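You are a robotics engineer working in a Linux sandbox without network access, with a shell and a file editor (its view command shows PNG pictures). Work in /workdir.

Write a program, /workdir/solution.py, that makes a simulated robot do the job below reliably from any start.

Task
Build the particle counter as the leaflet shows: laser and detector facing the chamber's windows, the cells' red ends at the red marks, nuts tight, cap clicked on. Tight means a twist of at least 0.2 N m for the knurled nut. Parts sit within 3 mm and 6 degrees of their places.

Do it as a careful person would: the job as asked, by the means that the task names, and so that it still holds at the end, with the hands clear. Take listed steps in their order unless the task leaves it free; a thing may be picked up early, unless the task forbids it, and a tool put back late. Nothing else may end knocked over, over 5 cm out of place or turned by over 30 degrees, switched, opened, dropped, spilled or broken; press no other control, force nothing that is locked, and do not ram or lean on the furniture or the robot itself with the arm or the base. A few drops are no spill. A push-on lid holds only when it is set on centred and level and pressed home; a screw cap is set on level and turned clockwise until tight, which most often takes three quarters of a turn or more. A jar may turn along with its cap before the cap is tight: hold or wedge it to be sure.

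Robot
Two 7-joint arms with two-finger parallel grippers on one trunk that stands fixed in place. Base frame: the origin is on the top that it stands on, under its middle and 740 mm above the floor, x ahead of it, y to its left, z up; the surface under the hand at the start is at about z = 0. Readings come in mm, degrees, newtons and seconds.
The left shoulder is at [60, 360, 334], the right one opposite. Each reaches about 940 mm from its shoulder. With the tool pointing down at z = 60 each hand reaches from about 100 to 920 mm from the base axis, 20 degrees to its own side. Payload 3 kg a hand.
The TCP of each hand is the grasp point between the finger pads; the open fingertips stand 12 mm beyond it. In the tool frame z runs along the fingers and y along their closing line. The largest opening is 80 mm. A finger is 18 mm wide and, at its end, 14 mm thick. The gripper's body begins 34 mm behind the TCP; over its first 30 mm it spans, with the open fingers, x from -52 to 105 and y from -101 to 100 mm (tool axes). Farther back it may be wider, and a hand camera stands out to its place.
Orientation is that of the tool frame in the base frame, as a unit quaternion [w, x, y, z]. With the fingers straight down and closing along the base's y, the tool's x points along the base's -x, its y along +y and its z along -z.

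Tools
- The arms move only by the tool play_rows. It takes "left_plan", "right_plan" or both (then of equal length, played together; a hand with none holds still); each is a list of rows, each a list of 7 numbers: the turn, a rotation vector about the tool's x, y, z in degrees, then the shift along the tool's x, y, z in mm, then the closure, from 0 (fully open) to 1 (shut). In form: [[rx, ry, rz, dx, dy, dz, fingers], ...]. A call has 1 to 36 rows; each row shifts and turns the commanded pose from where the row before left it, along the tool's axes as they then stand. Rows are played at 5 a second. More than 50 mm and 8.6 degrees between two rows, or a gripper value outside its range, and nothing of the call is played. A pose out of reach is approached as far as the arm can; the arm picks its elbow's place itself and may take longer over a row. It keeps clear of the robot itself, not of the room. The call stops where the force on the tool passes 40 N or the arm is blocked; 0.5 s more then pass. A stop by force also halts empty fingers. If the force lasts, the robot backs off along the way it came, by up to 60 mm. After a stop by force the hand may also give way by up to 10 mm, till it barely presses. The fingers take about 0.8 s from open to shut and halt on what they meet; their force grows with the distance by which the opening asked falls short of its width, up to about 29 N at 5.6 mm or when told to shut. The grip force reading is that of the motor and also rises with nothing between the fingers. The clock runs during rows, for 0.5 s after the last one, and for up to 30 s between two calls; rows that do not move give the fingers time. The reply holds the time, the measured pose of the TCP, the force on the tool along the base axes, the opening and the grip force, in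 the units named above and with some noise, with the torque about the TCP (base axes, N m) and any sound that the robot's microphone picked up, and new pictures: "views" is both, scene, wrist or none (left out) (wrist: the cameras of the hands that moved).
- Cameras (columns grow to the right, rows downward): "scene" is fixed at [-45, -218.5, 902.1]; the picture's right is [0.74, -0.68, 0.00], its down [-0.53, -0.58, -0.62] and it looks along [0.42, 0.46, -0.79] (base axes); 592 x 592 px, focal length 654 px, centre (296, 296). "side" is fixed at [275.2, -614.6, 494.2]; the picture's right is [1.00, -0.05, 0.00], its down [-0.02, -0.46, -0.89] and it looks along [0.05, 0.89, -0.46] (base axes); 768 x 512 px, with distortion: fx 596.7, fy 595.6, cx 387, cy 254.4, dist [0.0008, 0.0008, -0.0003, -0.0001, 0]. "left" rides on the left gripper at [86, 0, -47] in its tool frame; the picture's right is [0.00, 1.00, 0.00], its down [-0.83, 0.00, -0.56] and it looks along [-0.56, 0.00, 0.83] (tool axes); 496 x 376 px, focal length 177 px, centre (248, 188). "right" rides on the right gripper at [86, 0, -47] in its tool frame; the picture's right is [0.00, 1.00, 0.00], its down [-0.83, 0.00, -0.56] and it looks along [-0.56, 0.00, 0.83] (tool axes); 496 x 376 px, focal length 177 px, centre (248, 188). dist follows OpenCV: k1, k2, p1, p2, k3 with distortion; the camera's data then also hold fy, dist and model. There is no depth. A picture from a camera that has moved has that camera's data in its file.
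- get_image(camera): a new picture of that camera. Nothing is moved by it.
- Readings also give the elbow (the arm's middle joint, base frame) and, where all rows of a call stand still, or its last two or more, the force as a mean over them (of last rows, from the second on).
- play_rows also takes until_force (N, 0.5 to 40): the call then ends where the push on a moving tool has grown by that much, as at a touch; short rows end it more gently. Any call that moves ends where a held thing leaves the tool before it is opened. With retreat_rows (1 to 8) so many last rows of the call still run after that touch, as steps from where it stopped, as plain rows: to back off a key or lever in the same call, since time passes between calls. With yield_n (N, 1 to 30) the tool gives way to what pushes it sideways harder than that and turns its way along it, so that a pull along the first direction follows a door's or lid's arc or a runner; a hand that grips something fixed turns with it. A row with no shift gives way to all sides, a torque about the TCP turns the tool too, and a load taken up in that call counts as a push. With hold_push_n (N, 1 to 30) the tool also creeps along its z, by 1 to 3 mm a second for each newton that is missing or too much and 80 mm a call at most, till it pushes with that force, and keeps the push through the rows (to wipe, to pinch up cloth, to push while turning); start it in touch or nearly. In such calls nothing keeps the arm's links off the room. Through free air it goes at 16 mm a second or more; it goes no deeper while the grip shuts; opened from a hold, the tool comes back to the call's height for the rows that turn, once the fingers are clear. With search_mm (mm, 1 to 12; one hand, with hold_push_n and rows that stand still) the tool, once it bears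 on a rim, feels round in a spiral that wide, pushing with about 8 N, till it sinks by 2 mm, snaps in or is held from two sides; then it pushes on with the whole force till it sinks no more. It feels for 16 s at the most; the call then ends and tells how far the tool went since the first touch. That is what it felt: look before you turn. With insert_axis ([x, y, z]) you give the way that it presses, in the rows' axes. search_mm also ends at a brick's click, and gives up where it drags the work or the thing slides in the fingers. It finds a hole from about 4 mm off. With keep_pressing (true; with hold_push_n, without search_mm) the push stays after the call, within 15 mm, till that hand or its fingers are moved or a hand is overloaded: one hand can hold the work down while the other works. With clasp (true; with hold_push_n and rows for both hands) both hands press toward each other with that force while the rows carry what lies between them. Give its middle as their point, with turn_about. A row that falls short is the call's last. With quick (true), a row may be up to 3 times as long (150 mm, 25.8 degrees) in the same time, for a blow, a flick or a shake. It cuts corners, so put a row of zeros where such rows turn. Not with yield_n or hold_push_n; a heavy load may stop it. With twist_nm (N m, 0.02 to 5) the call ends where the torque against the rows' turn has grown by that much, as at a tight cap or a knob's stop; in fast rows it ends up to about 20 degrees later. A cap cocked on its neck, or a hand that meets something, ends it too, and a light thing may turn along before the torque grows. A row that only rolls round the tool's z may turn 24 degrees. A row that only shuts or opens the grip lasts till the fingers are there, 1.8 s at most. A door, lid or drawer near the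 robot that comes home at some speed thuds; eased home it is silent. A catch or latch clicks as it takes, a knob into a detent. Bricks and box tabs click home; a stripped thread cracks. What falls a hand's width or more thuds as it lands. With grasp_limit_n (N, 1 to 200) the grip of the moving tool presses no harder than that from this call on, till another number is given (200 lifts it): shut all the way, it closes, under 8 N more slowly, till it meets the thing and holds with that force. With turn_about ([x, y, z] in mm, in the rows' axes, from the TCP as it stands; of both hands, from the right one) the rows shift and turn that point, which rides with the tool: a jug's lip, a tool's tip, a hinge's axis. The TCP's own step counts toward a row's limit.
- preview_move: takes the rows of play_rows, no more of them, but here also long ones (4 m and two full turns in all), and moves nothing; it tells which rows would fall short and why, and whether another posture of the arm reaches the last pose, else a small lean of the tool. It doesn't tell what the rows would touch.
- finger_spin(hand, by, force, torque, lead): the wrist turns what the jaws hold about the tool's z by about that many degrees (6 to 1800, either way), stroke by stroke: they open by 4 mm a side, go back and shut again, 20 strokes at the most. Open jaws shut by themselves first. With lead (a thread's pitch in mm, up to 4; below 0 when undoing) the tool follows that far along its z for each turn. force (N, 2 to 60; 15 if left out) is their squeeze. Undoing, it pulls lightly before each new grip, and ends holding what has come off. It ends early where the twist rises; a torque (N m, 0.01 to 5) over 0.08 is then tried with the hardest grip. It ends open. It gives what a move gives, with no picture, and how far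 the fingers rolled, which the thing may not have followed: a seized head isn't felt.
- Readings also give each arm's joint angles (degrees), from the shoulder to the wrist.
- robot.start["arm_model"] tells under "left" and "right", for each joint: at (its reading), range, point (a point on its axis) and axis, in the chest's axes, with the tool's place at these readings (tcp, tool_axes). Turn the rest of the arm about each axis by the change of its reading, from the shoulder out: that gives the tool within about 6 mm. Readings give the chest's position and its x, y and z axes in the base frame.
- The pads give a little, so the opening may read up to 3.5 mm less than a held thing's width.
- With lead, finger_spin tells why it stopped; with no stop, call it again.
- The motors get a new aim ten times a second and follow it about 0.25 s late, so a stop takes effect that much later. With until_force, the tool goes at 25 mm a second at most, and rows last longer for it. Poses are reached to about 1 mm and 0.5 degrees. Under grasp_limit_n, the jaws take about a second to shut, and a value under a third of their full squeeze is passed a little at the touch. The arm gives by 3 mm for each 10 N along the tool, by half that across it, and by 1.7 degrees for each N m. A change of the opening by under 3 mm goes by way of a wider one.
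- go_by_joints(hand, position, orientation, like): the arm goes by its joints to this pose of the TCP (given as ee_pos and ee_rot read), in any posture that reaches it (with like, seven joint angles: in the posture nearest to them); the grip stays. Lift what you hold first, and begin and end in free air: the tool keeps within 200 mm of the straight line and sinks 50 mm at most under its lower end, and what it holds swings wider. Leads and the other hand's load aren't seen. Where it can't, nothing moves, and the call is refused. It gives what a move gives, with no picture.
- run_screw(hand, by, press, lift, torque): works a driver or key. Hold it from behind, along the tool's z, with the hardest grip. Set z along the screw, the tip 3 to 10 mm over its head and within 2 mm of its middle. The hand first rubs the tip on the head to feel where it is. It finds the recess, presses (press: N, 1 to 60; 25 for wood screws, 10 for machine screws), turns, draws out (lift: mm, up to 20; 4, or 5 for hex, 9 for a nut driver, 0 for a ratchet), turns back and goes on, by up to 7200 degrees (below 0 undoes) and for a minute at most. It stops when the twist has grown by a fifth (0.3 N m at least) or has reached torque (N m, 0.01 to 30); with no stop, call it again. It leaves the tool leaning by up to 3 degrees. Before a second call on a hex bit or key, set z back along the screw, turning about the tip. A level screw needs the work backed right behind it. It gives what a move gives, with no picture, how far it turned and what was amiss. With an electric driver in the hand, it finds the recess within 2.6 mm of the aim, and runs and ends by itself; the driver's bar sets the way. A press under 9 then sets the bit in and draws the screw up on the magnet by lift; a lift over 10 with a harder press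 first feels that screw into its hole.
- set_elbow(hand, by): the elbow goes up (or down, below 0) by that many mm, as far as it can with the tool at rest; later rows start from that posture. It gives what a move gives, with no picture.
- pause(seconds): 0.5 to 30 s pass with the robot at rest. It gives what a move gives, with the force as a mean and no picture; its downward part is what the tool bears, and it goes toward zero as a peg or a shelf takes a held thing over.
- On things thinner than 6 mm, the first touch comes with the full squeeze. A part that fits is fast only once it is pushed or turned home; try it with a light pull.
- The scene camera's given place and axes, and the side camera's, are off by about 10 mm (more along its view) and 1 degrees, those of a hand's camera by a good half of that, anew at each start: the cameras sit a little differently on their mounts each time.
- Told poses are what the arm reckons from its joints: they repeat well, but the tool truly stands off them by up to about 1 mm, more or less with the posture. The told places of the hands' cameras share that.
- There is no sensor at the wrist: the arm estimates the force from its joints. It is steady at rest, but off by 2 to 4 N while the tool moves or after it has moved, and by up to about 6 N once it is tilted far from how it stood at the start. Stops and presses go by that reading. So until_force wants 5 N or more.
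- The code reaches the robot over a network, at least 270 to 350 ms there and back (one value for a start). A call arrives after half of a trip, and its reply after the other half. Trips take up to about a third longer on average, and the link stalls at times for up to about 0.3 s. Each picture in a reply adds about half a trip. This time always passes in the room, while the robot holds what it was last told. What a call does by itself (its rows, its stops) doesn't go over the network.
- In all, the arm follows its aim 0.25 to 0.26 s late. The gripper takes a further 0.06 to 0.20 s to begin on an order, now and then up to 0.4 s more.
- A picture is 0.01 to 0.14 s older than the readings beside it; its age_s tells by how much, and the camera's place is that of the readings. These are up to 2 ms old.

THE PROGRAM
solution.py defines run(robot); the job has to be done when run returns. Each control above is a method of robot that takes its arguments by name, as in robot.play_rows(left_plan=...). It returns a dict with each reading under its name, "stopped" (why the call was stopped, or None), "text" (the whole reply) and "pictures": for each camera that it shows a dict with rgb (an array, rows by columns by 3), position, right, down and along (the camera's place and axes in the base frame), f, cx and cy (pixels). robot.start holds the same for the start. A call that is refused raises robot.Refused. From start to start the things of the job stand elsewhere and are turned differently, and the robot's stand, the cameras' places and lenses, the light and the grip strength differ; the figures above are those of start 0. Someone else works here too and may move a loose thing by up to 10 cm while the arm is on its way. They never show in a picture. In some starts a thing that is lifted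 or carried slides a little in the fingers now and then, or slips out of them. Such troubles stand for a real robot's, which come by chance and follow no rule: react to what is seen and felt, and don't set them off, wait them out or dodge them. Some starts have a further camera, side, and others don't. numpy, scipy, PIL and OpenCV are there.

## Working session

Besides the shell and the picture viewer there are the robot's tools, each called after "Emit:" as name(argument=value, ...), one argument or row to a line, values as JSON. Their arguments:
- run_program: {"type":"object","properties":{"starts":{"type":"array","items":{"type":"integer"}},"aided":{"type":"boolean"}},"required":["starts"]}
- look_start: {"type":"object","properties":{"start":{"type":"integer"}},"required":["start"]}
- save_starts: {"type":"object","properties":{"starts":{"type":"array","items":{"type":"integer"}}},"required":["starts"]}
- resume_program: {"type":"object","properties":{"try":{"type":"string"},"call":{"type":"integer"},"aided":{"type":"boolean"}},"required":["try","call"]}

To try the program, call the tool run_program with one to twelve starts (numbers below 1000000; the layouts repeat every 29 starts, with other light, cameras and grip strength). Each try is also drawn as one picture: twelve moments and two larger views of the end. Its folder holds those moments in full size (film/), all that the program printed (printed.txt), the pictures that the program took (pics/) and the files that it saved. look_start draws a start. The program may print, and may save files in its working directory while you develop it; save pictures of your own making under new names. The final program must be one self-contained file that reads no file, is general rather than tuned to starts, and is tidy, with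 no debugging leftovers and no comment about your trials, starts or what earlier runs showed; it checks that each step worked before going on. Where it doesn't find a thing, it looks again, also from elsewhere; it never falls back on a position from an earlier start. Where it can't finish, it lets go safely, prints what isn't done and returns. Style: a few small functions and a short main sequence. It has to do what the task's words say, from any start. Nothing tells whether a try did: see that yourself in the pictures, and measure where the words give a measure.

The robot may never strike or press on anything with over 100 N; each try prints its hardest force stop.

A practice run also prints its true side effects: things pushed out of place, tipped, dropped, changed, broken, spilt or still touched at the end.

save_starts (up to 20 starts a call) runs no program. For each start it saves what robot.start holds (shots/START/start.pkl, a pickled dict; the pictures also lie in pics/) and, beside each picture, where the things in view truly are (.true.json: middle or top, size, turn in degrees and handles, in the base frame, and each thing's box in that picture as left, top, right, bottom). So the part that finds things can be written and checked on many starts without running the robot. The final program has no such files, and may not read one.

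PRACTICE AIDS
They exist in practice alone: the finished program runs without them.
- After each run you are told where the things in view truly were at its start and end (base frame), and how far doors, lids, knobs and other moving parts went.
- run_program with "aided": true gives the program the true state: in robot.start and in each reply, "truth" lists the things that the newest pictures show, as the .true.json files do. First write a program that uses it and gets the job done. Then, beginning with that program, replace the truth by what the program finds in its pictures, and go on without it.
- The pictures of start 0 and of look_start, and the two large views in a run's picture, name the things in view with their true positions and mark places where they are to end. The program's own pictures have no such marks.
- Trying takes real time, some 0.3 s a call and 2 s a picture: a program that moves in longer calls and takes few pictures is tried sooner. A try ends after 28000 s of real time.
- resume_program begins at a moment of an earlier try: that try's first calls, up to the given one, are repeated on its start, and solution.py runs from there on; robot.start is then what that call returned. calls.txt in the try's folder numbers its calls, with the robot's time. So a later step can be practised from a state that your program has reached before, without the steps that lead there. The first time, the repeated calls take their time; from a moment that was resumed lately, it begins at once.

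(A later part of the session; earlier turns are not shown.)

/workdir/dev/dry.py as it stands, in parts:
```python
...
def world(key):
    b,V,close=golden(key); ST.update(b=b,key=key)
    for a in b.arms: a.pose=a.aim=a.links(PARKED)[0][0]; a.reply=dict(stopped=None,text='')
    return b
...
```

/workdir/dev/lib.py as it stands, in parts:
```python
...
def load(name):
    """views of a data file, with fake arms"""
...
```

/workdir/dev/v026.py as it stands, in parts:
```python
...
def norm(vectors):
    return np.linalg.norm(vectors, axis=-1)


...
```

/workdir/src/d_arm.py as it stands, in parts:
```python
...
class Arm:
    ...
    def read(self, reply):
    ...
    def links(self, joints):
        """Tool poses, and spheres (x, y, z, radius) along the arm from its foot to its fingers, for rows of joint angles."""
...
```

```bash
cd /workdir && cat > dev/t40.py <<'E'
__name__='x'; exec(open('/workdir/dev/dry.py').read())
b=world('21_21'); A={a.side:a for a in b.arms}
R=[r for r in pickle.load(open('/tmp/sw.pkl','rb')) if r['own']>26 and r['oth']>26 and r['d']<190]
G=[];ok=np.array([r['ok'] for r in R])
for r in R:
    a=A[r['side']]; line=np.linspace(r['J'][0],r['J'][1],40); T,sp=a.links(line)
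    G.append((norm(sp[:,:,None,:3]-sp[:,None,:,:3])-sp[:,:,None,3]-sp[:,None,:,3]).min(0))
G=np.array(G); S=[]
for i in range(23):
    for j in range(i):
        g=G[:,i,j]; t=np.percentile(g[ok],0.3); S.append(((g[~ok]<t-.3).sum(),i,j,t))
print((~ok).sum(),[(int(a),b,c,round(float(d),1)) for a,b,c,d in sorted(S)[::-1][:8]])
_,i,j,t=max(S); print(np.sort(G[ok,i,j])[:14].round(), np.sort(G[~ok,i,j]).round())
for r in sorted([r for r in R if r['ok']],key=lambda r:r['J'][:2,5].min())[:14]: print(r['side'][0],r['J'][0].round().astype(int),r['J'][1].round().astype(int),'dev %.0f'%r['dev'])
E
python dev/t40.py
```

```text
41 [(21, 19, 0, 91.2), (21, 17, 13, 18.7), (21, 17, 12, 61.4), (21, 17, 11, 100.5), (21, 17, 10, 176.7), (21, 17, 9, 247.6), (21, 16, 13, -22.7), (21, 16, 12, -2.4)]
[ 59.  59.  89.  98.  98. 101. 102. 104. 106. 108. 111. 116. 118. 118.] [ 89.  89.  89.  89.  89.  89.  89.  89.  89.  89.  89.  89.  89.  89.  89.  89.  89.  89.  89.  89.  89. 101. 183. 183. 183. 183. 183. 183. 183. 217. 217. 226. 226.
 226. 226. 316. 325. 325. 325. 325. 325.]
r [  35   14   26  151  145  -31 -197] [  24   -6   19  145   98  -15 -175] dev 3
l [  4  21  30 139 157 -31   5] [  6  24  40 150 154 -31  23] dev 1
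l [  3  20  47 156 138 -22  41] [  5  20  30 139 157 -31   5] dev 0
l [ -3  18  52 152 143 -31   6] [ 16  21  44 156 146 -31  16] dev 1
l [ 21  16  47 163 140 -20  31] [ -1  18  50 152 144 -30   5] dev 2
l [  19   17  -52  152 -139  -21 -161] [  48   14  -80  151 -149  -29 -149] dev 3
l [  53   22  -62  148 -135  -28   92] [  44   18  -51  147 -146  -26  -97] dev 2
l [  46   19  -54  147 -144  -26   61] [  51   21  -59  148 -138  -27   95] dev 3
l [ -27   12   -4  149 -129  -17 -128] [ -21   16   -6  148 -146  -27 -149] dev 0
l [  -4   17   87  159  139  -26 -159] [ 29  14   1 140   1  27  29] dev 1
l [  46   19  -53  147 -144  -26  -98] [ -1 -16   1 163 -44  58 -37] dev 0
l [ -1 -16   1 163 -44  58 -37] [  45   19  -52  147 -145  -26  -23] dev 0
l [ 73 -43 -64 167 -53  50  58] [  44   18  -51  147 -146  -26   63] dev 2
l [ -1  16  87 159 140 -25 -58] [  54  -15   18  166    8   40 -181] dev 1
```

```bash
cd /workdir; ls; wc -l src/*.py dev/*.py | tail -70; cat mk.sh
```

```text
__pycache__
dev
mk.sh
pics
runs
shots
solution.py
src
start0
v
     9 dev/crop.py
    24 dev/cv.py
    69 dev/dry.py
    15 dev/geo.py
    29 dev/gold.py
    10 dev/kin.py
    86 dev/lib.py
    45 dev/lib0.py
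    77 dev/logger.py
    61 dev/m_parts.py
    32 dev/m_plate.py
    14 dev/main1.py
     1 dev/main2.py
    31 dev/main3.py
    63 dev/main_close.py
    18 dev/main_data.py
     5 dev/main_survey.py
    19 dev/mkdata.py
     8 dev/mos.py
    92 dev/off.py
    18 dev/ortho.py
    45 dev/refine.py
    15 dev/sheet.py
    14 dev/show.py
     2 dev/sub.py
    11 dev/t1.py
     7 dev/t10.py
     9 dev/t11.py
     3 dev/t12.py
    10 dev/t13.py
     8 dev/t14.py
    12 dev/t15.py
    17 dev/t16.py
    11 dev/t17.py
    27 dev/t18.py
    14 dev/t19.py
    25 dev/t2.py
    16 dev/t20.py
    27 dev/t21.py
     6 dev/t22.py
     6 dev/t23.py
    14 dev/t24.py
    16 dev/t25.py
    13 dev/t26.py
    18 dev/t27.py
    24 dev/t28.py
    20 dev/t29.py
    23 dev/t3.py
     7 dev/t30.py
    11 dev/t31.py
    11 dev/t32.py
    12 dev/t33.py
    17 dev/t34.py
    23 dev/t35.py
     7 dev/t36.py
    17 dev/t37.py
     9 dev/t38.py
    18 dev/t39.py
    13 dev/t4.py
    14 dev/t40.py
    18 dev/t5.py
    12 dev/t6.py
    17 dev/t7.py
     7 dev/t8.py
    13 dev/t9.py
    13 dev/t_cal.py
    15 dev/tr.py
  1746 dev/v026.py
    27 dev/why.py
  4994 total
#!/bin/sh
cd /workdir; cat src/[a-k]*.py "$@" > solution.py; python -m py_compile solution.py && wc -l solution.py
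```

```bash
cd /workdir; cat src/a_geo.py src/d_arm.py
```

```text
"""Builds the particle counter of the leaflet.

Every thing is described by a few convex solids. The hand cameras find a thing by its colours and
fix its pose by its edges; grips and arm postures are chosen by their clearance from all that was seen.
Lengths are in mm, angles in degrees, poses are 4 x 4 matrices in the robot's base frame.
"""
import collections
import contextlib
import copy
import functools
import itertools

import cv2
import numpy as np
from scipy import ndimage
from scipy.spatial import cKDTree
from scipy.spatial.transform import Rotation
from scipy.special import ndtr


class Trouble(Exception):
    """A step did not work."""


class NoWay(Trouble):
    """An arm cannot get to a pose."""


class Lost(Trouble):
    """A part is not where it was thought to be."""


# ---------------------------------------------------------------- poses

X, Y, Z = 0, 1, 2


def turn(axis, degrees):
    """Turn about a coordinate axis; an array of angles gives an array of poses."""
    angle = np.radians(np.asarray(degrees, float))
    i, j = (axis + 1) % 3, (axis + 2) % 3
    pose = np.zeros(angle.shape + (4, 4))
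    pose[..., axis, axis] = pose[..., 3, 3] = 1
    pose[..., i, i] = pose[..., j, j] = np.cos(angle)
    pose[..., j, i], pose[..., i, j] = np.sin(angle), -np.sin(angle)
    return pose


def shift(x=0.0, y=0.0, z=0.0):
    pose = np.eye(4)
    pose[:3, 3] = x, y, z
    return pose


def motion(step):
    """Pose from a shift and a rotation vector."""
    pose = shift(*step[:3])
    pose[:3, :3] = cv2.Rodrigues(np.radians(np.asarray(step[3:6], float)))[0]
    return pose


def step_of(pose):
    return np.r_[pose[:3, 3], Rotation.from_matrix(pose[:3, :3]).as_rotvec(degrees=True)]


def nudged(pose, step):
    """The pose, shifted along the outer axes and turned about its own origin."""
    return shift(*pose[:3, 3]) @ motion(step) @ shift(*-pose[:3, 3]) @ pose


def gap(a, b):
    """Distance and angle between two poses."""
    step = step_of(inv(a) @ b)
    return norm(step[:3]), norm(step[3:])


def apply(pose, points):
    return points @ pose[:3, :3].T + pose[:3, 3]


def norm(vectors):
    return np.linalg.norm(vectors, axis=-1)


def unit(vectors):
    return vectors / np.maximum(norm(vectors), 1e-9)[..., None]


inv = np.linalg.inv
DOWN = turn(Y, 180)
# ---------------------------------------------------------------- arms

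UPPER_ARM, FOREARM, WRIST = np.array([82.5, 0, 316]), np.array([-82.5, 0, 384]), np.array([-88.0, 0, 207])
PARKED = np.array([0, -30, 0, 90, 0, 120, 0.0])
SPHERES = [[(-3, 0, 52, 78), (-78, 0, 46, 81), (3, 0, 134, 75)],
           [(-6, -22, -99, 71), (-8, 78, 3, 66), (-8, -73, 7, 66)],
           [(0, 0, 120, 75), (0, 0, 220, 72), (82, 55, 316, 68), (82, -55, 316, 68)],
           [(0, 0, -300, 70), (0, 10, -220, 72), (0, 60, -150, 60), (0, 70, -75, 58), (4, 78, 6, 62), (-3, -5, 2, 74)],
           [(0, 0, -240, 56), (0, 0, -165, 60),
            (-3, 0, -79, 59), (0, 70, -61, 53), (0, -70, -62, 52), (93, 0, -73, 25), (0, 0, -7, 39)]]
NEAR_END, MOVING, LINKS, FAR_END = slice(0, 7), slice(6, 23), slice(8, 18), slice(14, 23)


def hand_boxes(opening, closing_to=80):
    """Boxes (low and high corner, tool frame) around the fingers on their way, the body and the camera."""
    inner, outer = min(opening, closing_to) / 2, opening / 2
    fingers = [[(-9, inner, -7), (9, outer + 14.5, 12)], [(-10, inner + 3, -20), (10, outer + 22, -5)],
               [(-11, inner + 8, -34), (11, outer + 27, -18)]]
    fingers += [[(a[0], -b[1], a[2]), (b[0], -a[1], b[2])] for a, b in fingers]
    body = [[(-21, -102, -60), (21, 102, -32)], [(-32, -102, -150), (32, 102, -60)], [(-53, -17, -92), (0, 17, -37)],
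            [(68, -16, -84), (101, 16, -42)], [(101, -16, -84), (113, 16, -52)], [(0, -8, -100), (80, 8, -62)]]
    return np.array(fingers + body, float)


def box_distance(boxes, points):
    """Least distance of the points (in columns) from each box; below zero inside."""
    low, high = np.float32(boxes).transpose(1, 2, 0)[..., None]
    return np.maximum(low - points[:, None], points[:, None] - high).max(0).min(1, initial=99)


def sphere_gaps(these, those):
    """Least room between two sets of spheres, for rows of them."""
    apart = norm(these[..., :, None, :3] - those[..., None, :, :3]) - these[..., :, None, 3] - those[..., None, :, 3]
    return apart.min((-1, -2))


def within(points, low, high):
    """Those of the points (in columns) that lie between two corners."""
    return points.compress(((points > np.float32(low)[:, None]) & (points < np.float32(high)[:, None])).all(0), 1)


def corners(boxes):
    return np.where(np.array(list(itertools.product((0, 1), repeat=3))), boxes[:, None, 0], boxes[:, None, 1]).reshape(-1, 3)


class Arm:
    """Kinematics, state and basic moves of one arm."""

    def __init__(self, robot, side):
        self.robot, self.side = robot, side
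        model = robot.start["arm_model"][side]
        self.shoulder = np.add(robot.start["chest position"], model["point"][0])
        self.limits = np.array(model["range"], float)
        self.signs = np.where(np.arange(7) % 2, 1, np.sign(model["axis"][0][2]))
        self.closure, self.offset, self.barred = 0.0, np.zeros(3), []
        self.read(robot.start)
        self.aim = self.pose
        self.told_mount = inv(self.pose) @ camera_pose(robot.start["pictures"][side])
        self.correction, self.told_offset = np.eye(4), np.zeros(3)

    @property
    def mount(self):
        return self.told_mount @ self.correction

    def read(self, reply):
        w, x, y, z = reply[self.side + "_ee_rot"]
        self.pose = shift(*self.offset + reply[self.side + "_ee_pos"])
        self.pose[:3, :3] = Rotation.from_quat([x, y, z, w]).as_matrix()
        self.joints = np.array(reply[self.side + "_joint angles"], float)
        self.opening = reply[self.side + "_grip_width"]
        self.force = np.array(reply[self.side + "_wrist_force"])
        self.reply = reply
        return reply

    def links(self, joints):
        """Tool poses, and spheres (x, y, z, radius) along the arm from its foot to its fingers, for rows of joint angles."""
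        q = np.atleast_2d(joints) * self.signs
        head = shift(*self.shoulder) @ turn(Z, q[:, 0])
        upper = head @ turn(Y, q[:, 1]) @ turn(Z, q[:, 2])
        fore = upper @ shift(*UPPER_ARM) @ turn(Y, q[:, 3]) @ shift(*FOREARM) @ turn(Z, q[:, 4])
        tool = fore @ turn(Y, q[:, 5]) @ shift(*WRIST) @ turn(Z, q[:, 6])
        foot = np.broadcast_to(shift(*self.shoulder[:2]), head.shape)
        spheres = [np.c_[link[:, :3] @ (x, y * self.signs[0], z, 1), np.full(len(q), radius)]
                   for link, part in zip((foot, head, upper, fore, tool), SPHERES) for x, y, z, radius in part]
        return tool, np.stack(spheres, 1)

    def postures(self, pose):
        """All joint angles that give the pose, in steps of the last joint."""
        q7 = np.arange(*np.sort(self.limits[6] * self.signs[6]), 2)
        hand = (pose @ turn(Z, -q7))[:, :3, :3]
        wrist = pose[:3, 3] - self.shoulder - hand @ WRIST
        seen = np.einsum("nji,nj->ni", hand, wrist)
        a, b = norm(UPPER_ARM), norm(FOREARM)
        found = []
        with np.errstate(invalid="ignore"):
            q4 = np.degrees(np.arccos((norm(wrist) ** 2 - a * a - b * b) / (2 * a * b))
                            + np.arccos(UPPER_ARM @ FOREARM / (a * b)))
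            bent = turn(Y, -q4)[:, :3, :3] @ UPPER_ARM + FOREARM
            for way in (1, -1):
                q6 = np.degrees(way * np.arccos(bent[:, Z] / np.hypot(seen[:, X], seen[:, Z]))
                                - np.arctan2(seen[:, X], seen[:, Z]))
                across = np.einsum("nij,nj->ni", turn(Y, q6)[:, :3, :3], seen)
                q5 = np.degrees(np.arctan2(0, bent[:, X]) - np.arctan2(across[:, Y], across[:, X]))
                upper = hand @ (turn(Y, -q6) @ turn(Z, -q5) @ turn(Y, -q4))[:, :3, :3]
                for lean in (1, -1):
                    q123 = np.degrees([np.arctan2(lean * upper[:, Y, Z], lean * upper[:, X, Z]),
                                       lean * np.arccos(upper[:, Z, Z]),
                                       np.arctan2(lean * upper[:, Z, Y], -lean * upper[:, Z, X])])
                    found.append(np.stack([*q123, q4, q5, q6, q7], 1))
        low, high = self.limits.T
        joints = (np.vstack(found) * self.signs - low) % 360 + low
        return joints[((joints > low + 2) & (joints < high - 2)).all(1)]

    def strain(self, joints):
        """How awkward postures are: twisted, near a joint's end or stretched."""
        room = np.minimum(joints - self.limits[:, 0], self.limits[:, 1] - joints)
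        return ((joints[:, 2] / 70) ** 2 + (joints[:, 4] / 70) ** 2 + (joints[:, 0] / 130) ** 2
                + (np.maximum(1 - room / (20, 15, 20, 10, 20, 15, 30), 0) ** 2).sum(1) * 4
                + np.maximum(1 - (joints[:, 3] - 27) / 30, 0) ** 2 * 6
                + np.maximum(-joints[:, 1] / 20 - 2, 0) ** 2 + np.maximum(joints[:, 3] / 5 - 32, 0) ** 2)

    def play(self, rows, **options):
        """Plays rows; the aim follows them unless the arm stopped or fell short."""
        plan = [[*map(float, step[3:]), *map(float, step[:3]), self.closure] for step in rows]
        reply = self.read(self.robot.play_rows(**{self.side + "_plan": plan}, **options))
        for step in rows:
            self.aim = self.aim @ motion(step)
        if reply["stopped"] or max(gap(self.aim, self.pose)) > 6:
            self.aim = self.pose
        return reply

    def slide(self, goal, speed=150, **options):
        """Moves the tool in a straight line; tells whether it got there."""
        way = step_of(inv(self.aim) @ goal)
        count = int(min(max(norm(way[:3]) * 5 / speed, norm(way[3:]) / 6) + 1, 36))
        stations = [self.aim @ motion(way * k / count) for k in range(count + 1)]
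        reply = self.play([step_of(inv(a) @ b) for a, b in zip(stations, stations[1:])], **options)
        return not reply["stopped"] and max(gap(goal, self.pose)) < 3

    def swing(self, joints, pose):
        x, y, z, w = Rotation.from_matrix(pose[:3, :3]).as_quat().tolist()
        reply = self.read(self.robot.go_by_joints(hand=self.side, position=(pose[:3, 3] - self.offset).tolist(),
                                                  orientation=[w, x, y, z], like=joints.tolist()))
        self.aim = pose if not reply["stopped"] and max(gap(pose, self.pose)) < 3 else self.pose
        if reply["stopped"]:
            raise Trouble("the %s arm was stopped on its way" % self.side)

    def open_to(self, opening):
        self.closure = float(np.clip(1 - opening / 80, 0, 1))
        return self.play([np.zeros(6)])

    def align(self, views):
        """Makes the told places of the camera agree with those of the tool."""
        matrix = np.vstack([np.c_[view.told[:3, :3], np.eye(3)] for view in views])
        apart = np.concatenate([(view.tool - view.told @ inv(self.told_mount))[:3, 3] for view in views])
        self.told_offset = np.linalg.lstsq(matrix, apart, rcond=0.02)[0][3:]
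        self.told_mount = motion(np.mean([step_of(inv(view.tool) @ shift(*self.told_offset) @ view.told)
                                          for view in views], 0))

    def shift_frame(self, offset):
        """Lets this arm's positions agree with the common frame."""
        self.offset, self.told_offset = self.offset + offset, self.told_offset + offset
        self.pose, self.aim = shift(*offset) @ self.pose, shift(*offset) @ self.aim

    def picture(self, opening=None):
        self.closure = self.closure if opening is None else float(1 - opening / 80)
        return View(self, self.play([np.zeros(6)], views="wrist")["pictures"][self.side])

    def corrected(self, goal):
        """The aim that brings the tool to the goal, if it misses as it does now."""
        return goal @ inv(self.pose) @ self.aim


def camera_pose(picture):
    pose = shift(*picture["position"])
    pose[:3, :3] = Rotation.from_matrix(np.transpose([picture[k] for k in ("right", "down", "along")])).as_matrix()
    return pose
```

```bash
cd /workdir; cat src/e_plan.py src/f0_grip.py
```

```text
# ---------------------------------------------------------------- room to move

LIFT = 55


def rough(pose):
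    return tuple((pose[:3] * (10, 10, 10, 0.06)).round().flat)


class Room:
    """The free room of one arm among the things, the walls and the other arm."""

    def __init__(self, arm, other, things, plate):
        self.arm, self.other, self.known = arm, other, {}
        points = np.vstack([apply(thing.pose, thing.shape.points) for thing in things])
        self.points, self.tree = np.array(points.T, np.float32, order="C"), cKDTree(points[points[:, Z] > 20])
        self.walls = plate.pose[:2, 3] + (BENCH_BACK, BENCH_END)
        self.slabs = [thing.shape.planes[0] @ inv(thing.pose) for thing in things if thing.shape in (PLATE, LEAFLET)]

    def around(self, pose):
        """The same room, for a hand that stays near that place."""
        room = copy.copy(self)
        room.points = within(self.points, pose[:3, 3] - (220, 220, pose[Z, 3] - 0.5), pose[:3, 3] + 220)
        return room

    def hand_gap(self, pose, boxes, below=0.0):
        return self.hand_gaps(pose, boxes, below).min()

    def hand_gaps(self, pose, boxes, below=0.0):
        """Room round each box of the hand; what lies lower than its lowest point by more than below doesn't count."""
        reach = apply(pose, corners(boxes))
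        near = within(self.points, reach.min(0) - (20, 20, below), reach.max(0) + 20)
        near = np.float32(pose[:3, :3].T) @ (near - np.float32(pose[:3, 3:]))
        near = within(near, boxes[:, 0].min(0) - 20, boxes[:, 1].max(0) + 20)
        gaps = np.minimum(box_distance(boxes, near), 20) - 2 * (boxes[:, 1, Z] < -25)
        sunk = reach[:, Z].min() < 0 or any((slab[:, :3] @ reach.T + slab[:, 3:]).max(0).min() < 0 for slab in self.slabs)
        return np.minimum(gaps, -1 if sunk else (self.walls - reach[:, :2]).min() - 3)

    def arm_gaps(self, joints):
        """Least room round the arm's links, for rows of joint angles."""
        spheres = self.arm.links(joints)[1]
        centres, radii = spheres[:, LINKS, :3], spheres[:, LINKS, 3]
        room = np.min([self.tree.query(centres, distance_upper_bound=110)[0], (self.walls - centres[..., :2]).min(-1),
                       centres[..., Z] - 30], 0) - radii
        return np.min([room.min(1), sphere_gaps(spheres[:, FAR_END], spheres[:, NEAR_END]) - 6,
                       sphere_gaps(spheres[:, MOVING], self.other) - 9], 0).clip(None, 50)

    def posture(self, pose, near=None, pull=200):
        """The cost and joint angles of the best clear posture for the pose."""
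        joints = self.arm.postures(pose)
        if not len(joints):
            return np.inf, None
        cost = self.arm.strain(joints) + (0 if near is None else (np.abs(joints - near).max(1) / pull) ** 2)
        joints, cost = joints[np.argsort(cost)[:80]], np.sort(cost)[:80]
        gaps = self.arm_gaps(joints)
        cost = np.where(gaps > 0, cost + (np.minimum(gaps - 25, 0) / 15) ** 2, np.inf)
        return cost.min(), joints[cost.argmin()] if np.isfinite(cost.min()) else None

    def working_posture(self, pose):
        """The cost and joint angles of a posture over the pose, from which the tool can go straight down to it."""
        key = rough(pose)
        if any(max(np.divide(gap(pose, other), (20, 18))) < 1 for other in self.arm.barred):
            return np.inf, None
            strain, joints = self.posture(shift(z=LIFT) @ pose, self.arm.joints)
            if strain < 30:
                strain = max(strain, self.posture(pose, joints, 15)[0] - 0.5)
            if strain < 30 and self.hand_gap(shift(z=LIFT) @ pose, hand_boxes(40)) < 1:
                strain = np.inf
            self.known[key] = strain, joints

    def gap_at(self, joints, boxes):
        return min(self.arm_gaps(joints)[0], self.hand_gap(self.arm.links(joints)[0][0], boxes, 20))

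    def is_clear(self, start, goal, boxes):
        """Whether the arm can go straight from one posture to the other."""
        line = np.linspace(start, goal, int(np.abs(goal - start).max() / 4) + 4)
        arm, poses = self.arm_gaps(line), self.arm.links(line)[0]
        lowest = (poses[:, Z, :3] @ corners(boxes).T).min(1) + poses[:, Z, 3]
        if arm.min() < min(arm[0] - 3, arm[-1] - 3, 15) or lowest.min() < min(lowest[0], lowest[-1], 75) - 8:
            return False
        ends = np.minimum([self.hand_gap(pose, boxes, 20) for pose in poses[[0, -1]]], 12) - 1.5
        away = [norm(poses[:, :3, 3] - pose[:3, 3]) / 10 + end for pose, end in zip(poses[[0, -1]], ends)]
        wanted = np.minimum(np.min(away, 0), 15)
        return all(self.hand_gap(pose, boxes, 20) > gap_ for pose, gap_ in zip(poses[1:-1], wanted[1:-1]))

    def exits(self, joints, boxes):
        """The posture, and those above and in front of it that can be reached straight from it."""
        pose, inward = self.arm.links(joints)[0][0], np.sign(self.arm.shoulder[Y])
        steps = [(0, 0, 50), (0, 0, 120), (0, 0, 220), (-80, 0, 120), (90, 0, 30), (150, 0, 130), (120, 120 * inward, 90)]
        moved = [self.posture(shift(*step) @ pose, joints, 25)[1] for step in steps
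                 if self.hand_gap(shift(*step) @ pose, boxes, 20) > 3]
        return [[]] + [[via] for via in moved if via is not None and self.is_clear(joints, via, boxes)]

    def routes(self, start, goal, boxes):
        """Clear lists of postures from the start to the goal, the shortest first."""
        if self.is_clear(start, goal, boxes):
            yield [goal]
        high = [np.r_[joints[0], PARKED[1:6], joints[6]] for joints in (start, goal)]
        ends = list(itertools.product(self.exits(start, boxes), self.exits(goal, boxes)))
        for middle in [], [(high[0] + high[1]) / 2], high, [PARKED]:
            if any(self.gap_at(via, boxes) < 10 for via in middle):
                continue
            ways = [([start, *a][-1:] + middle + [*b, goal][:1], a + middle + b + [goal]) for a, b in ends]
            ways.sort(key=lambda way: np.sum(np.abs(np.diff([start, *way[1]], axis=0))[:, :6].max(1) + 10))
            clear = (way for across, way in ways
                     if len(way) > 1 and all(self.is_clear(*leg, boxes) for leg in zip(across, across[1:])))
            yield from itertools.islice(clear, 2)
        yield from itertools.islice(self.detours(start, goal, boxes), 2)

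    def detours(self, start, goal, boxes):
        """Routes from two random trees of postures that grow toward each other."""
        random, trees = np.random.default_rng(0), ([[start]], [[goal]])
        for near, far in [trees, trees[::-1]] * 500:
            target = PARKED + random.normal(size=7) * (70, 40, 50, 40, 70, 50, 100)
            way = min(near, key=lambda way: norm(way[-1] - target) + 300 * random.random())
            step = unit(unit(target - way[-1]) + random.normal(size=7) / 4) * random.choice((10, 25, 60))
            via = np.clip(way[-1] + step, *(self.arm.limits + (5, -5)).T)
            if self.gap_at(via, boxes) > min(self.gap_at(way[-1], boxes), 15) and self.is_clear(way[-1], via, boxes):
                near.append([*way, via])
                meeting = min(far, key=lambda other: norm(other[-1] - via))
                if self.is_clear(via, meeting[-1], boxes):
                    yield self.shortened([*way, via, *meeting[::-1]][::1 if near is trees[0] else -1], boxes)

    def shortened(self, way, boxes):
        """The postures after the first, without those that can be skipped."""
        if len(way) < 2:
            return []
        k = next(k for k in range(len(way) - 1, 0, -1) if k == 1 or self.is_clear(way[0], way[k], boxes))
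        return [way[k], *self.shortened(way[k:], boxes)]

    def travel(self, joints, pose, boxes):
        """Brings the arm into the posture, which gives the pose, by a clear way."""
        for _ in range(2):
            start = self.arm.joints
            for way in self.routes(start, joints, boxes):
                if all(self.leg(via, pose if via is joints else None) for via in way):
                    return
                if start is not self.arm.joints:
                    break
        raise NoWay("the %s arm finds no way" % self.arm.side)

    def leg(self, joints, pose=None, splits=2):
        """One straight way of the joints; the robot takes a wide curve only in pieces."""
        try:
            self.arm.swing(joints, self.arm.links(joints)[0][0] if pose is None else pose)
            return True
        except self.arm.robot.Refused:
            if not splits or np.abs(joints - self.arm.joints).max() < 20:
                return False
            return self.leg((self.arm.joints + joints) / 2, None, splits - 1) and self.leg(joints, pose, splits - 1)

    def reach(self, options, boxes):
        """Goes to the best of several (cost, pose) that it can reach; tells whether it did."""
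        ranked = []
        for cost, pose in sorted(options, key=lambda option: option[0]):
            if len(ranked) > 2 and cost > sorted(entry[0] for entry in ranked)[2]:
                break
            strain, joints = self.posture(pose, self.arm.joints)
            if strain < 7 and self.hand_gap(pose, boxes, 20) > 10:
                ranked.append((cost + strain, joints, pose))
        for _, joints, pose in sorted(ranked, key=lambda entry: entry[0])[:3]:
            with contextlib.suppress(NoWay):
                self.travel(joints, pose, boxes)
                return True
        return False


def viewpoints(arm, point, distance, azimuth, dip):
    """(cost, tool pose) for looking at the point, about from that direction."""
    return [((swing / 30) ** 2 + (tilt / 12) ** 2 + (farther / 50) ** 2,
             shift(*point) @ turn(Z, azimuth + swing) @ turn(Y, dip + tilt) @ shift(-distance - farther)
             @ turn(Y, 90) @ turn(Z, 90) @ inv(arm.mount))
            for swing in range(-75, 76, 15) for tilt in (-24, -12, 0, 12) for farther in (0, 50, 100)]


# ---------------------------------------------------------------- grips
# Pairs of faces that the pads can hold: their middle, the part's axis that runs from one to the other,
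# their distance, and their half extents across that axis.

FACES = {
    "chamber": [((0, 0, 23), axis, 44 + 2 * (axis == Z), 21, 21) for axis in (X, Y, Z)],
    "laser": [((0, 0, 18), X, 25.6, 17, 17), ((0, -4.1, 24), Y, 43.8, 5, 5), ((0, 0, 18), Z, 36, 12, 17)],
    **{name: [((0, 0, 32), X, 34, 4, 10), ((0, 0, 38), Y, 8, 12, 4), ((0, 0, 21), Z, 42, 17, 4)] for name in RACK_PLACES},
    "sleeve": [((0, 0, 17.1), Y, 26, 0, 5.6), ((0, 0, 11.4), Z, 22.8, 6, 6)],
    "jet": [((0, 0, 19.4), Y, 15.6, 0, 5.9), ((0, 0, 20), Z, 40, 2, 2)],
    "cap": [((0, 0, 7), Y, 13.8, 0, 7)],
    "cell": [((0, 0, 9), X, 17.8, 12, 0), ((0, 0, 9), Y, 64, 5, 5)],
    "spacer": [((0, 0, 7), Y, 14.8, 0, 7)],
    "capsule": [((0, 0, 30), Y, 24.3, 0, 13), ((0, 0, 27.5), Z, 55, 2, 2)],
    "pump": [((0, 0, 13), X, 43.7, 11, 13), ((0, 0, 13), Y, 23.7, 16, 13), ((9.2, 0, 22), Z, 43.8, 8, 8)],
    "board": [((9, 0, 6.6), Y, 33.8, 10.7, 5.1), ((9, 5, 6.6), X, 21.4, 8, 5.1)],
    "nut": [((0, 0, 10), Y, 26.7, 0, 4), ((0, 0, 7), Z, 14.1, 6, 6)],
}

Grip = collections.namedtuple("Grip", "cost pose width")
Stop = collections.namedtuple("Stop", "cost pose opening joints")
Plan = collections.namedtuple("Plan", "cost arm grip start end")


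def grips_on(middle, axis, width, *extents):
    """Grips on a pair of faces from all round: the best for each depth, as far as the pads still hold."""
    frame = shift(*middle) @ (turn(Z, 90), np.eye(4), turn(X, 90))[axis]
    points = np.array([(u, 0, z) for u, z in itertools.product(*(np.linspace(-e, e, 11) for e in extents))])
    offsets = np.array([[shift(aside, 0, -back) for aside in (0, -3, 3, -6, 6)] for back in np.arange(0, 33, 1.5)])
    poses = (turn(Y, np.add.outer([0, 90, 180, 270], [0, 15, 25, 35, 45, 55, 65, 75]).ravel()) @ DOWN)[:, None, None] @ offsets
    u, _, z = np.moveaxis((points - poses[..., None, :3, 3]) @ poses[..., :3, :3], -1, 0)
    held = (ndtr(8.5 - np.abs(u)) * ndtr(9 - np.abs(z - 2.5))).mean(-1)
    costs = 6 * (1 - held / held.max()) ** 2 + 0.05 * np.arange(5) + 0.002 * np.abs(offsets[..., Z, 3] + 12)
    useful = (held > 0.2 * held.max()) & (costs <= costs.min(-1, keepdims=True) + np.ptp(extents) * 0.1 * (np.arange(5) > 2))
    return [Grip(cost, frame @ pose, width) for cost, pose in zip(costs[useful], poses[useful])]


@functools.lru_cache(None)
def grips(kind):
    """The ways to hold a part, as tool poses in its frame."""
    shape, found = SHAPES[kind], []
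    for face in FACES[kind]:
        turned = inv(shift(*face[0])) @ shape.symmetries @ shift(*face[0])
        flips = HALF[:1 if (turned[:, face[1], face[1]] < -0.99).any() else 2]
        found += [grip._replace(pose=grip.pose @ flip) for grip in grips_on(*face) for flip in flips]
    return [grip for grip in found
            if box_distance(hand_boxes(grip.width + 3), apply(inv(grip.pose), shape.edge_points).T).min() > 0.8]


def variants(shape, pose):
    """The poses that look like this one; a round part is first rolled about its axis till its x is level."""
    if len(shape.symmetries) <= 2:
        return pose @ shape.symmetries
    rolled = pose @ shape.symmetries[:360]
    return rolled[np.argmin(np.abs(rolled[:, Z, X]) - 0.02 * rolled[:, X, X])] @ shape.symmetries[::15]


def slant(poses):
    """How awkwardly tool poses lean."""
    usable = (poses[..., Z, Z] < -0.36) & (np.abs(poses[..., Z, Y]) < 0.3)
    return np.where(usable, (1 + poses[..., Z, Z]) * 9 + 12 * poses[..., Z, Y] ** 2, np.inf)


def stops(room, poses, width, most, limit):
    """The tool poses at which the hand has room to come down and work its fingers, the cheapest first."""
    found, boxes = [], hand_boxes(width + 5, width)
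    for cost, pose in zip(slant(poses), poses):
        if cost < limit:
            gaps = room.hand_gaps(shift(z=-1.2) @ pose, boxes)
            if gaps.min() > 0.3:
                cost += max(1 - gaps.min() / 7, 0) ** 2 * 3
                found.append(Stop(cost, pose, min(width + np.clip(2.5 + gaps[:6].min(), 5, most), 80), None))
    return sorted(found, key=lambda stop: stop.cost)


def best_stop(room, options, limit):
    """The cheapest stop, counting the arm's posture over it and at it."""
    best = Stop(limit, None, None, None)
    for stop in options:
        if stop.cost < best.cost:
            strain, joints = room.working_posture(stop.pose)
            if stop.cost + strain < best.cost:
                best = stop._replace(cost=stop.cost + strain, joints=joints)
    return best


def all_variants(kind, poses):
    return np.vstack([variants(SHAPES[kind], pose) for pose in poses])


def best_plan(rooms, kind, start, goals, limit=25):
    """The arm, the grip and the tool poses that bring a part from its start to one of the goals."""
    starts, ends = all_variants(kind, [start]), all_variants(kind, goals)
    here, there = rooms[0].around(start), rooms[0].around(goals[0])
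    ranked = [(grip.cost + slant(starts @ grip.pose).min() + slant(ends @ grip.pose).min(), grip) for grip in grips(kind)]
    best, enough = Plan(limit, None, None, None, None), limit
    for least, grip in sorted(ranked, key=lambda entry: entry[0]):
        if least > enough:
            break
        last = stops(there, ends @ grip.pose, grip.width, 12, best.cost - grip.cost)
        first = last and stops(here, starts @ grip.pose, grip.width, 20, best.cost - grip.cost - last[0].cost)
        for room in rooms if first else []:
            begin = best_stop(room, first, best.cost - grip.cost - last[0].cost)
            if begin.joints is not None:
                end = best_stop(room, last, best.cost - grip.cost - begin.cost)
                if end.joints is not None:
                    best = Plan(grip.cost + begin.cost + end.cost, room.arm, grip, begin, end)
                    enough = min(enough, (least + best.cost - 0.5) / 2)
    return best if best.arm else None
```

```bash
cd /workdir; cat src/h_do.py
```

```text
# ---------------------------------------------------------------- handling

STILL = np.zeros(6)


def confirm(bench, name, view):
    """Measures a part anew where it is thought to be."""
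    thing, others = bench.things[name], bench.others(name)
    view.expect(others)
    found = polish([view], thing, others)
    log(name, "seen", found.score, step_of(inv(thing.pose) @ thing.shape.nearest(found.pose, thing.pose)), view=view, thing=found)
    if found.score < min(0.25, 0.5 * thing.score):
        raise Lost(name)
    thing.pose = thing.shape.nearest(found.pose, thing.pose)


def as_seen(bench, view, pose):
    """A pose on the base plate, shifted as the plate is in this picture."""
    plate = Thing(PLATE, bench.plate.pose)
    fit([view], plate, bench.others("plate"), (1, 1, 1, 0.1, 0.1, 0.2), (2.5, 1.5))
    return shift(*(plate.pose @ inv(bench.plate.pose) @ pose - pose)[:2, 3]) @ pose


def hover(bench, arm, stop, boxes, *without):
    """Brings the tool over the stop."""
    pose = shift(z=LIFT) @ stop.pose
    bench.park(bench.arms[arm is bench.arms[0]])
    try:
        if max(gap(arm.pose, pose)) > 12 or not arm.slide(pose):
            bench.room(arm, *without).travel(stop.joints, pose, boxes)
    except NoWay:
        arm.barred.append(stop.pose)
        raise


class Hold:
    """A part in a hand."""

    def __init__(self, bench, name, plan):
        self.bench, self.name, self.thing = bench, name, bench.things[name]
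        self.arm, self.width, self.pose = plan.arm, plan.grip.width, inv(plan.grip.pose)
        self.clicked = False

    def check(self):
        """Follows the part while the fingers show that it is between them."""
        self.thing.pose = self.arm.pose @ self.pose
        self.clicked |= "snap" in self.arm.reply["text"]
        if not -4 < self.arm.opening - self.width < 2.5:
            log(self.name, "not in the hand", self.arm.opening - self.width)
            raise Lost(self.name)

    def take(self, stop):
        """Grips the part and lifts it; tells whether it lay close enough to where the grip was planned for."""
        arm, before = self.arm, self.thing.pose
        hover(self.bench, arm, stop, hand_boxes(arm.opening))
        confirm(self.bench, self.name, arm.picture(stop.opening))
        grasp = self.thing.pose @ inv(before) @ stop.pose
        if max(np.divide(gap(grasp, stop.pose), (3, 5))) > 1:
            return False
        arrived = arm.slide(grasp, 25, until_force=10)
        log(self.name, arm.side, "down", arm.reply["stopped"], step_of(inv(grasp) @ arm.pose), "slant", grasp[Z, Z])
        if not arrived:
            arm.barred.append(stop.pose)
            raise Lost(self.name)
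        arm.open_to(0)
        self.pose = motion(step_of(inv(arm.pose) @ grasp) * (1, 0, 1, 0, 1, 0)) @ self.pose
        log(self.name, "shut", arm.opening - self.width, step_of(inv(grasp) @ arm.pose), arm.force)
        self.check()
        arm.slide(shift(z=LIFT) @ grasp, 60)
        log(self.name, "lifted", arm.reply["stopped"], arm.opening - self.width)
        self.check()
        return True

    def look(self):
        """Sees whether the part has slid in the fingers; gives the picture, or None if it has."""
        view, others = self.arm.picture(), self.bench.others(self.name)
        self.check()
        view.expect(others)
        tool = view.pose @ inv(self.arm.mount)
        tries = [Thing(self.thing.shape, tool @ shift(*down * -tool[Z, :3]) @ turn(Y, tilt) @ self.pose)
                 for down, tilt in itertools.product((0, 4, 8), (0, -10, 10))]
        for thing in tries:
            fit([view], thing, others, (3, 0.2, 3, 0.2, 8, 0.2), (4, 2.5, 1.5), tool)
            thing.score = support([view], thing, others)
        found = max(tries, key=lambda thing: thing.score + 0.05 * (thing is tries[0]))
        middle = shift(*apply(self.pose, self.thing.shape.middle))
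        slid = step_of(inv(middle) @ inv(tool) @ found.pose @ inv(self.pose) @ middle)
        still = support([view], Thing(self.thing.shape, tool @ self.pose), others)
        log(self.name, "in hand", still, tries[0].score, found.score, slid, view=view, thing=found)
        if found.score > still + 0.1 and (norm(slid[:3]) > 2.5 or norm(slid[3:]) > 5):
            self.pose = inv(tool) @ found.pose
            log(self.name, "SLID")
            return None
        return view

    def bring(self, goals):
        """Carries the part over the best of the goals; gives the stop, the goal and a picture."""
        for _ in range(6):
            room = self.bench.room(self.arm, self.name)
            poses = all_variants(kind_of(self.name), goals) @ inv(self.pose)
            stop = best_stop(room, stops(room.around(goals[0]), poses, self.width, 12, 25), 25)
            if stop.joints is None:
                break
            body = apply(self.pose, self.thing.shape.corners)
            try:
                hover(self.bench, self.arm, stop, np.vstack([hand_boxes(self.width), [[body.min(0), body.max(0)]]]), self.name)
            except NoWay:
                continue
            finally:
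                self.check()
            view = self.look()
            if view:
                return stop, stop.pose @ self.pose, view
        raise NoWay("the %s cannot be set down as it is held" % self.name)

    def lower(self, goal):
        """Lowers the part till it bears on something; gives how far it is then above the goal."""
        self.arm.slide(shift(z=32) @ goal @ inv(self.pose), 60)
        self.arm.slide(shift(z=-5) @ goal @ inv(self.pose), 15, until_force=8)
        self.check()
        log(self.name, "lowered", self.arm.reply["stopped"], (self.thing.pose - goal)[:3, 3], self.arm.force, heard(self.arm))
        return self.thing.pose[Z, 3] - goal[Z, 3]

    def press(self, goal, force, **options):
        """Pushes the part down; gives how far it is then above the goal."""
        self.arm.play([STILL] * 10, hold_push_n=force, insert_axis=(-self.arm.pose[Z, :3]).tolist(), **options)
        self.arm.aim = self.arm.pose
        self.check()
        log(self.name, "pressed", self.arm.reply["stopped"], (self.thing.pose - goal)[:3, 3], self.arm.force, heard(self.arm))
        return self.thing.pose[Z, 3] - goal[Z, 3]

    def release(self, stop, goal):
        self.arm.open_to(stop.opening)
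        self.arm.slide(shift(z=LIFT) @ self.arm.pose, 80)
        self.thing.pose = goal
        confirm(self.bench, self.name, self.arm.picture())

    def set_down(self, choices):
        """Puts the part on the table, at the first list of poses that the arm can get to."""
        for goals in choices:
            with contextlib.suppress(NoWay):
                stop, goal, _ = self.bring(goals)
                self.lower(goal)
                return self.release(stop, goal)
        raise Trouble("the %s cannot be set down" % self.name)

    def insert(self):
        """Puts the part into its seat; the cap has to click."""
        for _ in range(3):
            stop, goal, view = self.bring([self.bench.seat(self.name)])
            aim = as_seen(self.bench, view, goal)
            log(self.name, "seat", (aim - goal)[:3, 3], "slant", stop.pose[Z, Z])
            home = self.lower(aim) < 2 or self.press(aim, 12, search_mm=5) < 3
            if self.name == "cap":
                home = self.clicked or self.press(aim, 22) < 3 and self.clicked
            if home:
                return self.release(stop, goal)
            self.arm.slide(shift(z=LIFT) @ stop.pose, 40)
        raise NoWay("the %s does not go into its seat" % self.name)


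def plan_for(bench, name, start, goals):
    return best_plan([bench.room(arm, name) for arm in bench.arms], kind_of(name), start, goals)


def take(bench, name, goals):
    """Picks the part with a grip that suits one of the goals; None if there is no such grip."""
    for _ in range(10):
        plan = plan_for(bench, name, bench.things[name].pose, goals)
        if plan is None:
            log(name, "no plan")
            return None
        log(name, "plan", plan.arm.side, plan.grip.cost, plan.start.cost, plan.end.cost)
        hold = Hold(bench, name, plan)
        with contextlib.suppress(NoWay):
            if hold.take(plan.start):
                return hold
    return None


def parking(bench, name):
    """Lists of poses on free spots: upright ones first, then those from which the part can be seated or stood up."""
    ways, spots = rests(bench.things[name].shape, True), bench.free_spots(name)
    upright = ways[:, Z, Z] > 0.9
    yield from (spot @ ways[upright] for spot in spots)
    for spot, is_last_step in itertools.product(spots[:2], (True, False)):
        goals = [bench.seat(name)] if is_last_step else spot @ ways[upright]
        poses = [pose for pose in spot @ ways[~upright] if plan_for(bench, name, pose, goals)]
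        yield from [np.array(poses)] if poses else []


def move_aside(bench, name):
    """Sets a part on a free spot, upright if possible; tells whether it could be gripped for that."""
    for goals in parking(bench, name):
        hold = take(bench, name, goals)
        if hold:
            hold.set_down(itertools.chain([goals], parking(bench, name)))
            return True
    return False


def let_go(bench):
    """Sets down whatever a hand holds, and takes the hands out of the low room."""
    for arm in bench.arms:
        if arm.closure == 1 and arm.opening > 5:
            arm.slide(shift(z=15 - arm.pose[Z, 3]) @ arm.pose, 25, until_force=8)
        if arm.closure == 1:
            arm.open_to(arm.opening + 6)
        if arm.pose[Z, 3] < 90:
            arm.slide(shift(z=90 - arm.pose[Z, 3]) @ arm.pose, 60)


def persist(bench, step, name):
    """Repeats a step till it tells that it is done, and finds the parts that get lost on the way."""
    for arm in bench.arms:
        arm.barred.clear()
    for _ in range(8):
        try:
            if step(bench, name):
                return
        except Trouble as trouble:
            log(name, "TROUBLE", type(trouble).__name__, trouble)
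            let_go(bench)
            bench.locate(trouble.args[0] if isinstance(trouble, Lost) else name)
    raise Trouble("the %s does not get to its place" % name)


def clear_away(bench, name):
    """Moves a part that stands on the base plate, or so close to it that the parts before it would shut it in."""
    thing, later = bench.things[name], copy.copy(bench)
    later.things = bench.things | {other: Thing(shape_of(other), bench.seat(other)) for other in ORDER[:ORDER.index(name)]}
    outside = (np.abs(thing.middle - bench.plate.middle)[:2] - SLAB.corners.max(0)[:2]).max()
    in_the_way = outside < 3 or outside < 100 and not (plan_for(later, name, thing.pose, [bench.seat(name)])
                                                       or plan_for(later, name, thing.pose, next(parking(later, name))))
    return not (in_the_way and move_aside(bench, name))


def is_seated(bench, name):
    thing, seat = bench.things[name], bench.seat(name)
    return norm(thing.middle - apply(seat, thing.shape.middle)) < 2.5 and thing.shape.angle_between(thing.pose, seat) < 5


def make_room(bench, name):
    """Moves the part to a free spot, or else a loose part that stands close to it or to its seat."""
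    places = np.array([bench.things[name].middle, bench.seat(name)[:3, 3]])
    apart = {other: norm(places - bench.things[other].middle).min() for other in ORDER[ORDER.index(name):]}
    if not any(move_aside(bench, other) for other in sorted(apart, key=apart.get) if apart[other] < 110):
        raise Trouble("the %s cannot be gripped" % name)


def install(bench, name):
    """Brings a part to its seat, by way of a free spot if need be; tells whether it is seen there."""
    if is_seated(bench, name):
        return True
    hold = take(bench, name, [bench.seat(name)])
    if not hold:
        make_room(bench, name)
        return False
    try:
        hold.insert()
    except NoWay:
        hold.set_down(parking(bench, name))
        return False
    if not is_seated(bench, name):
        raise Lost(name)
    return True
```

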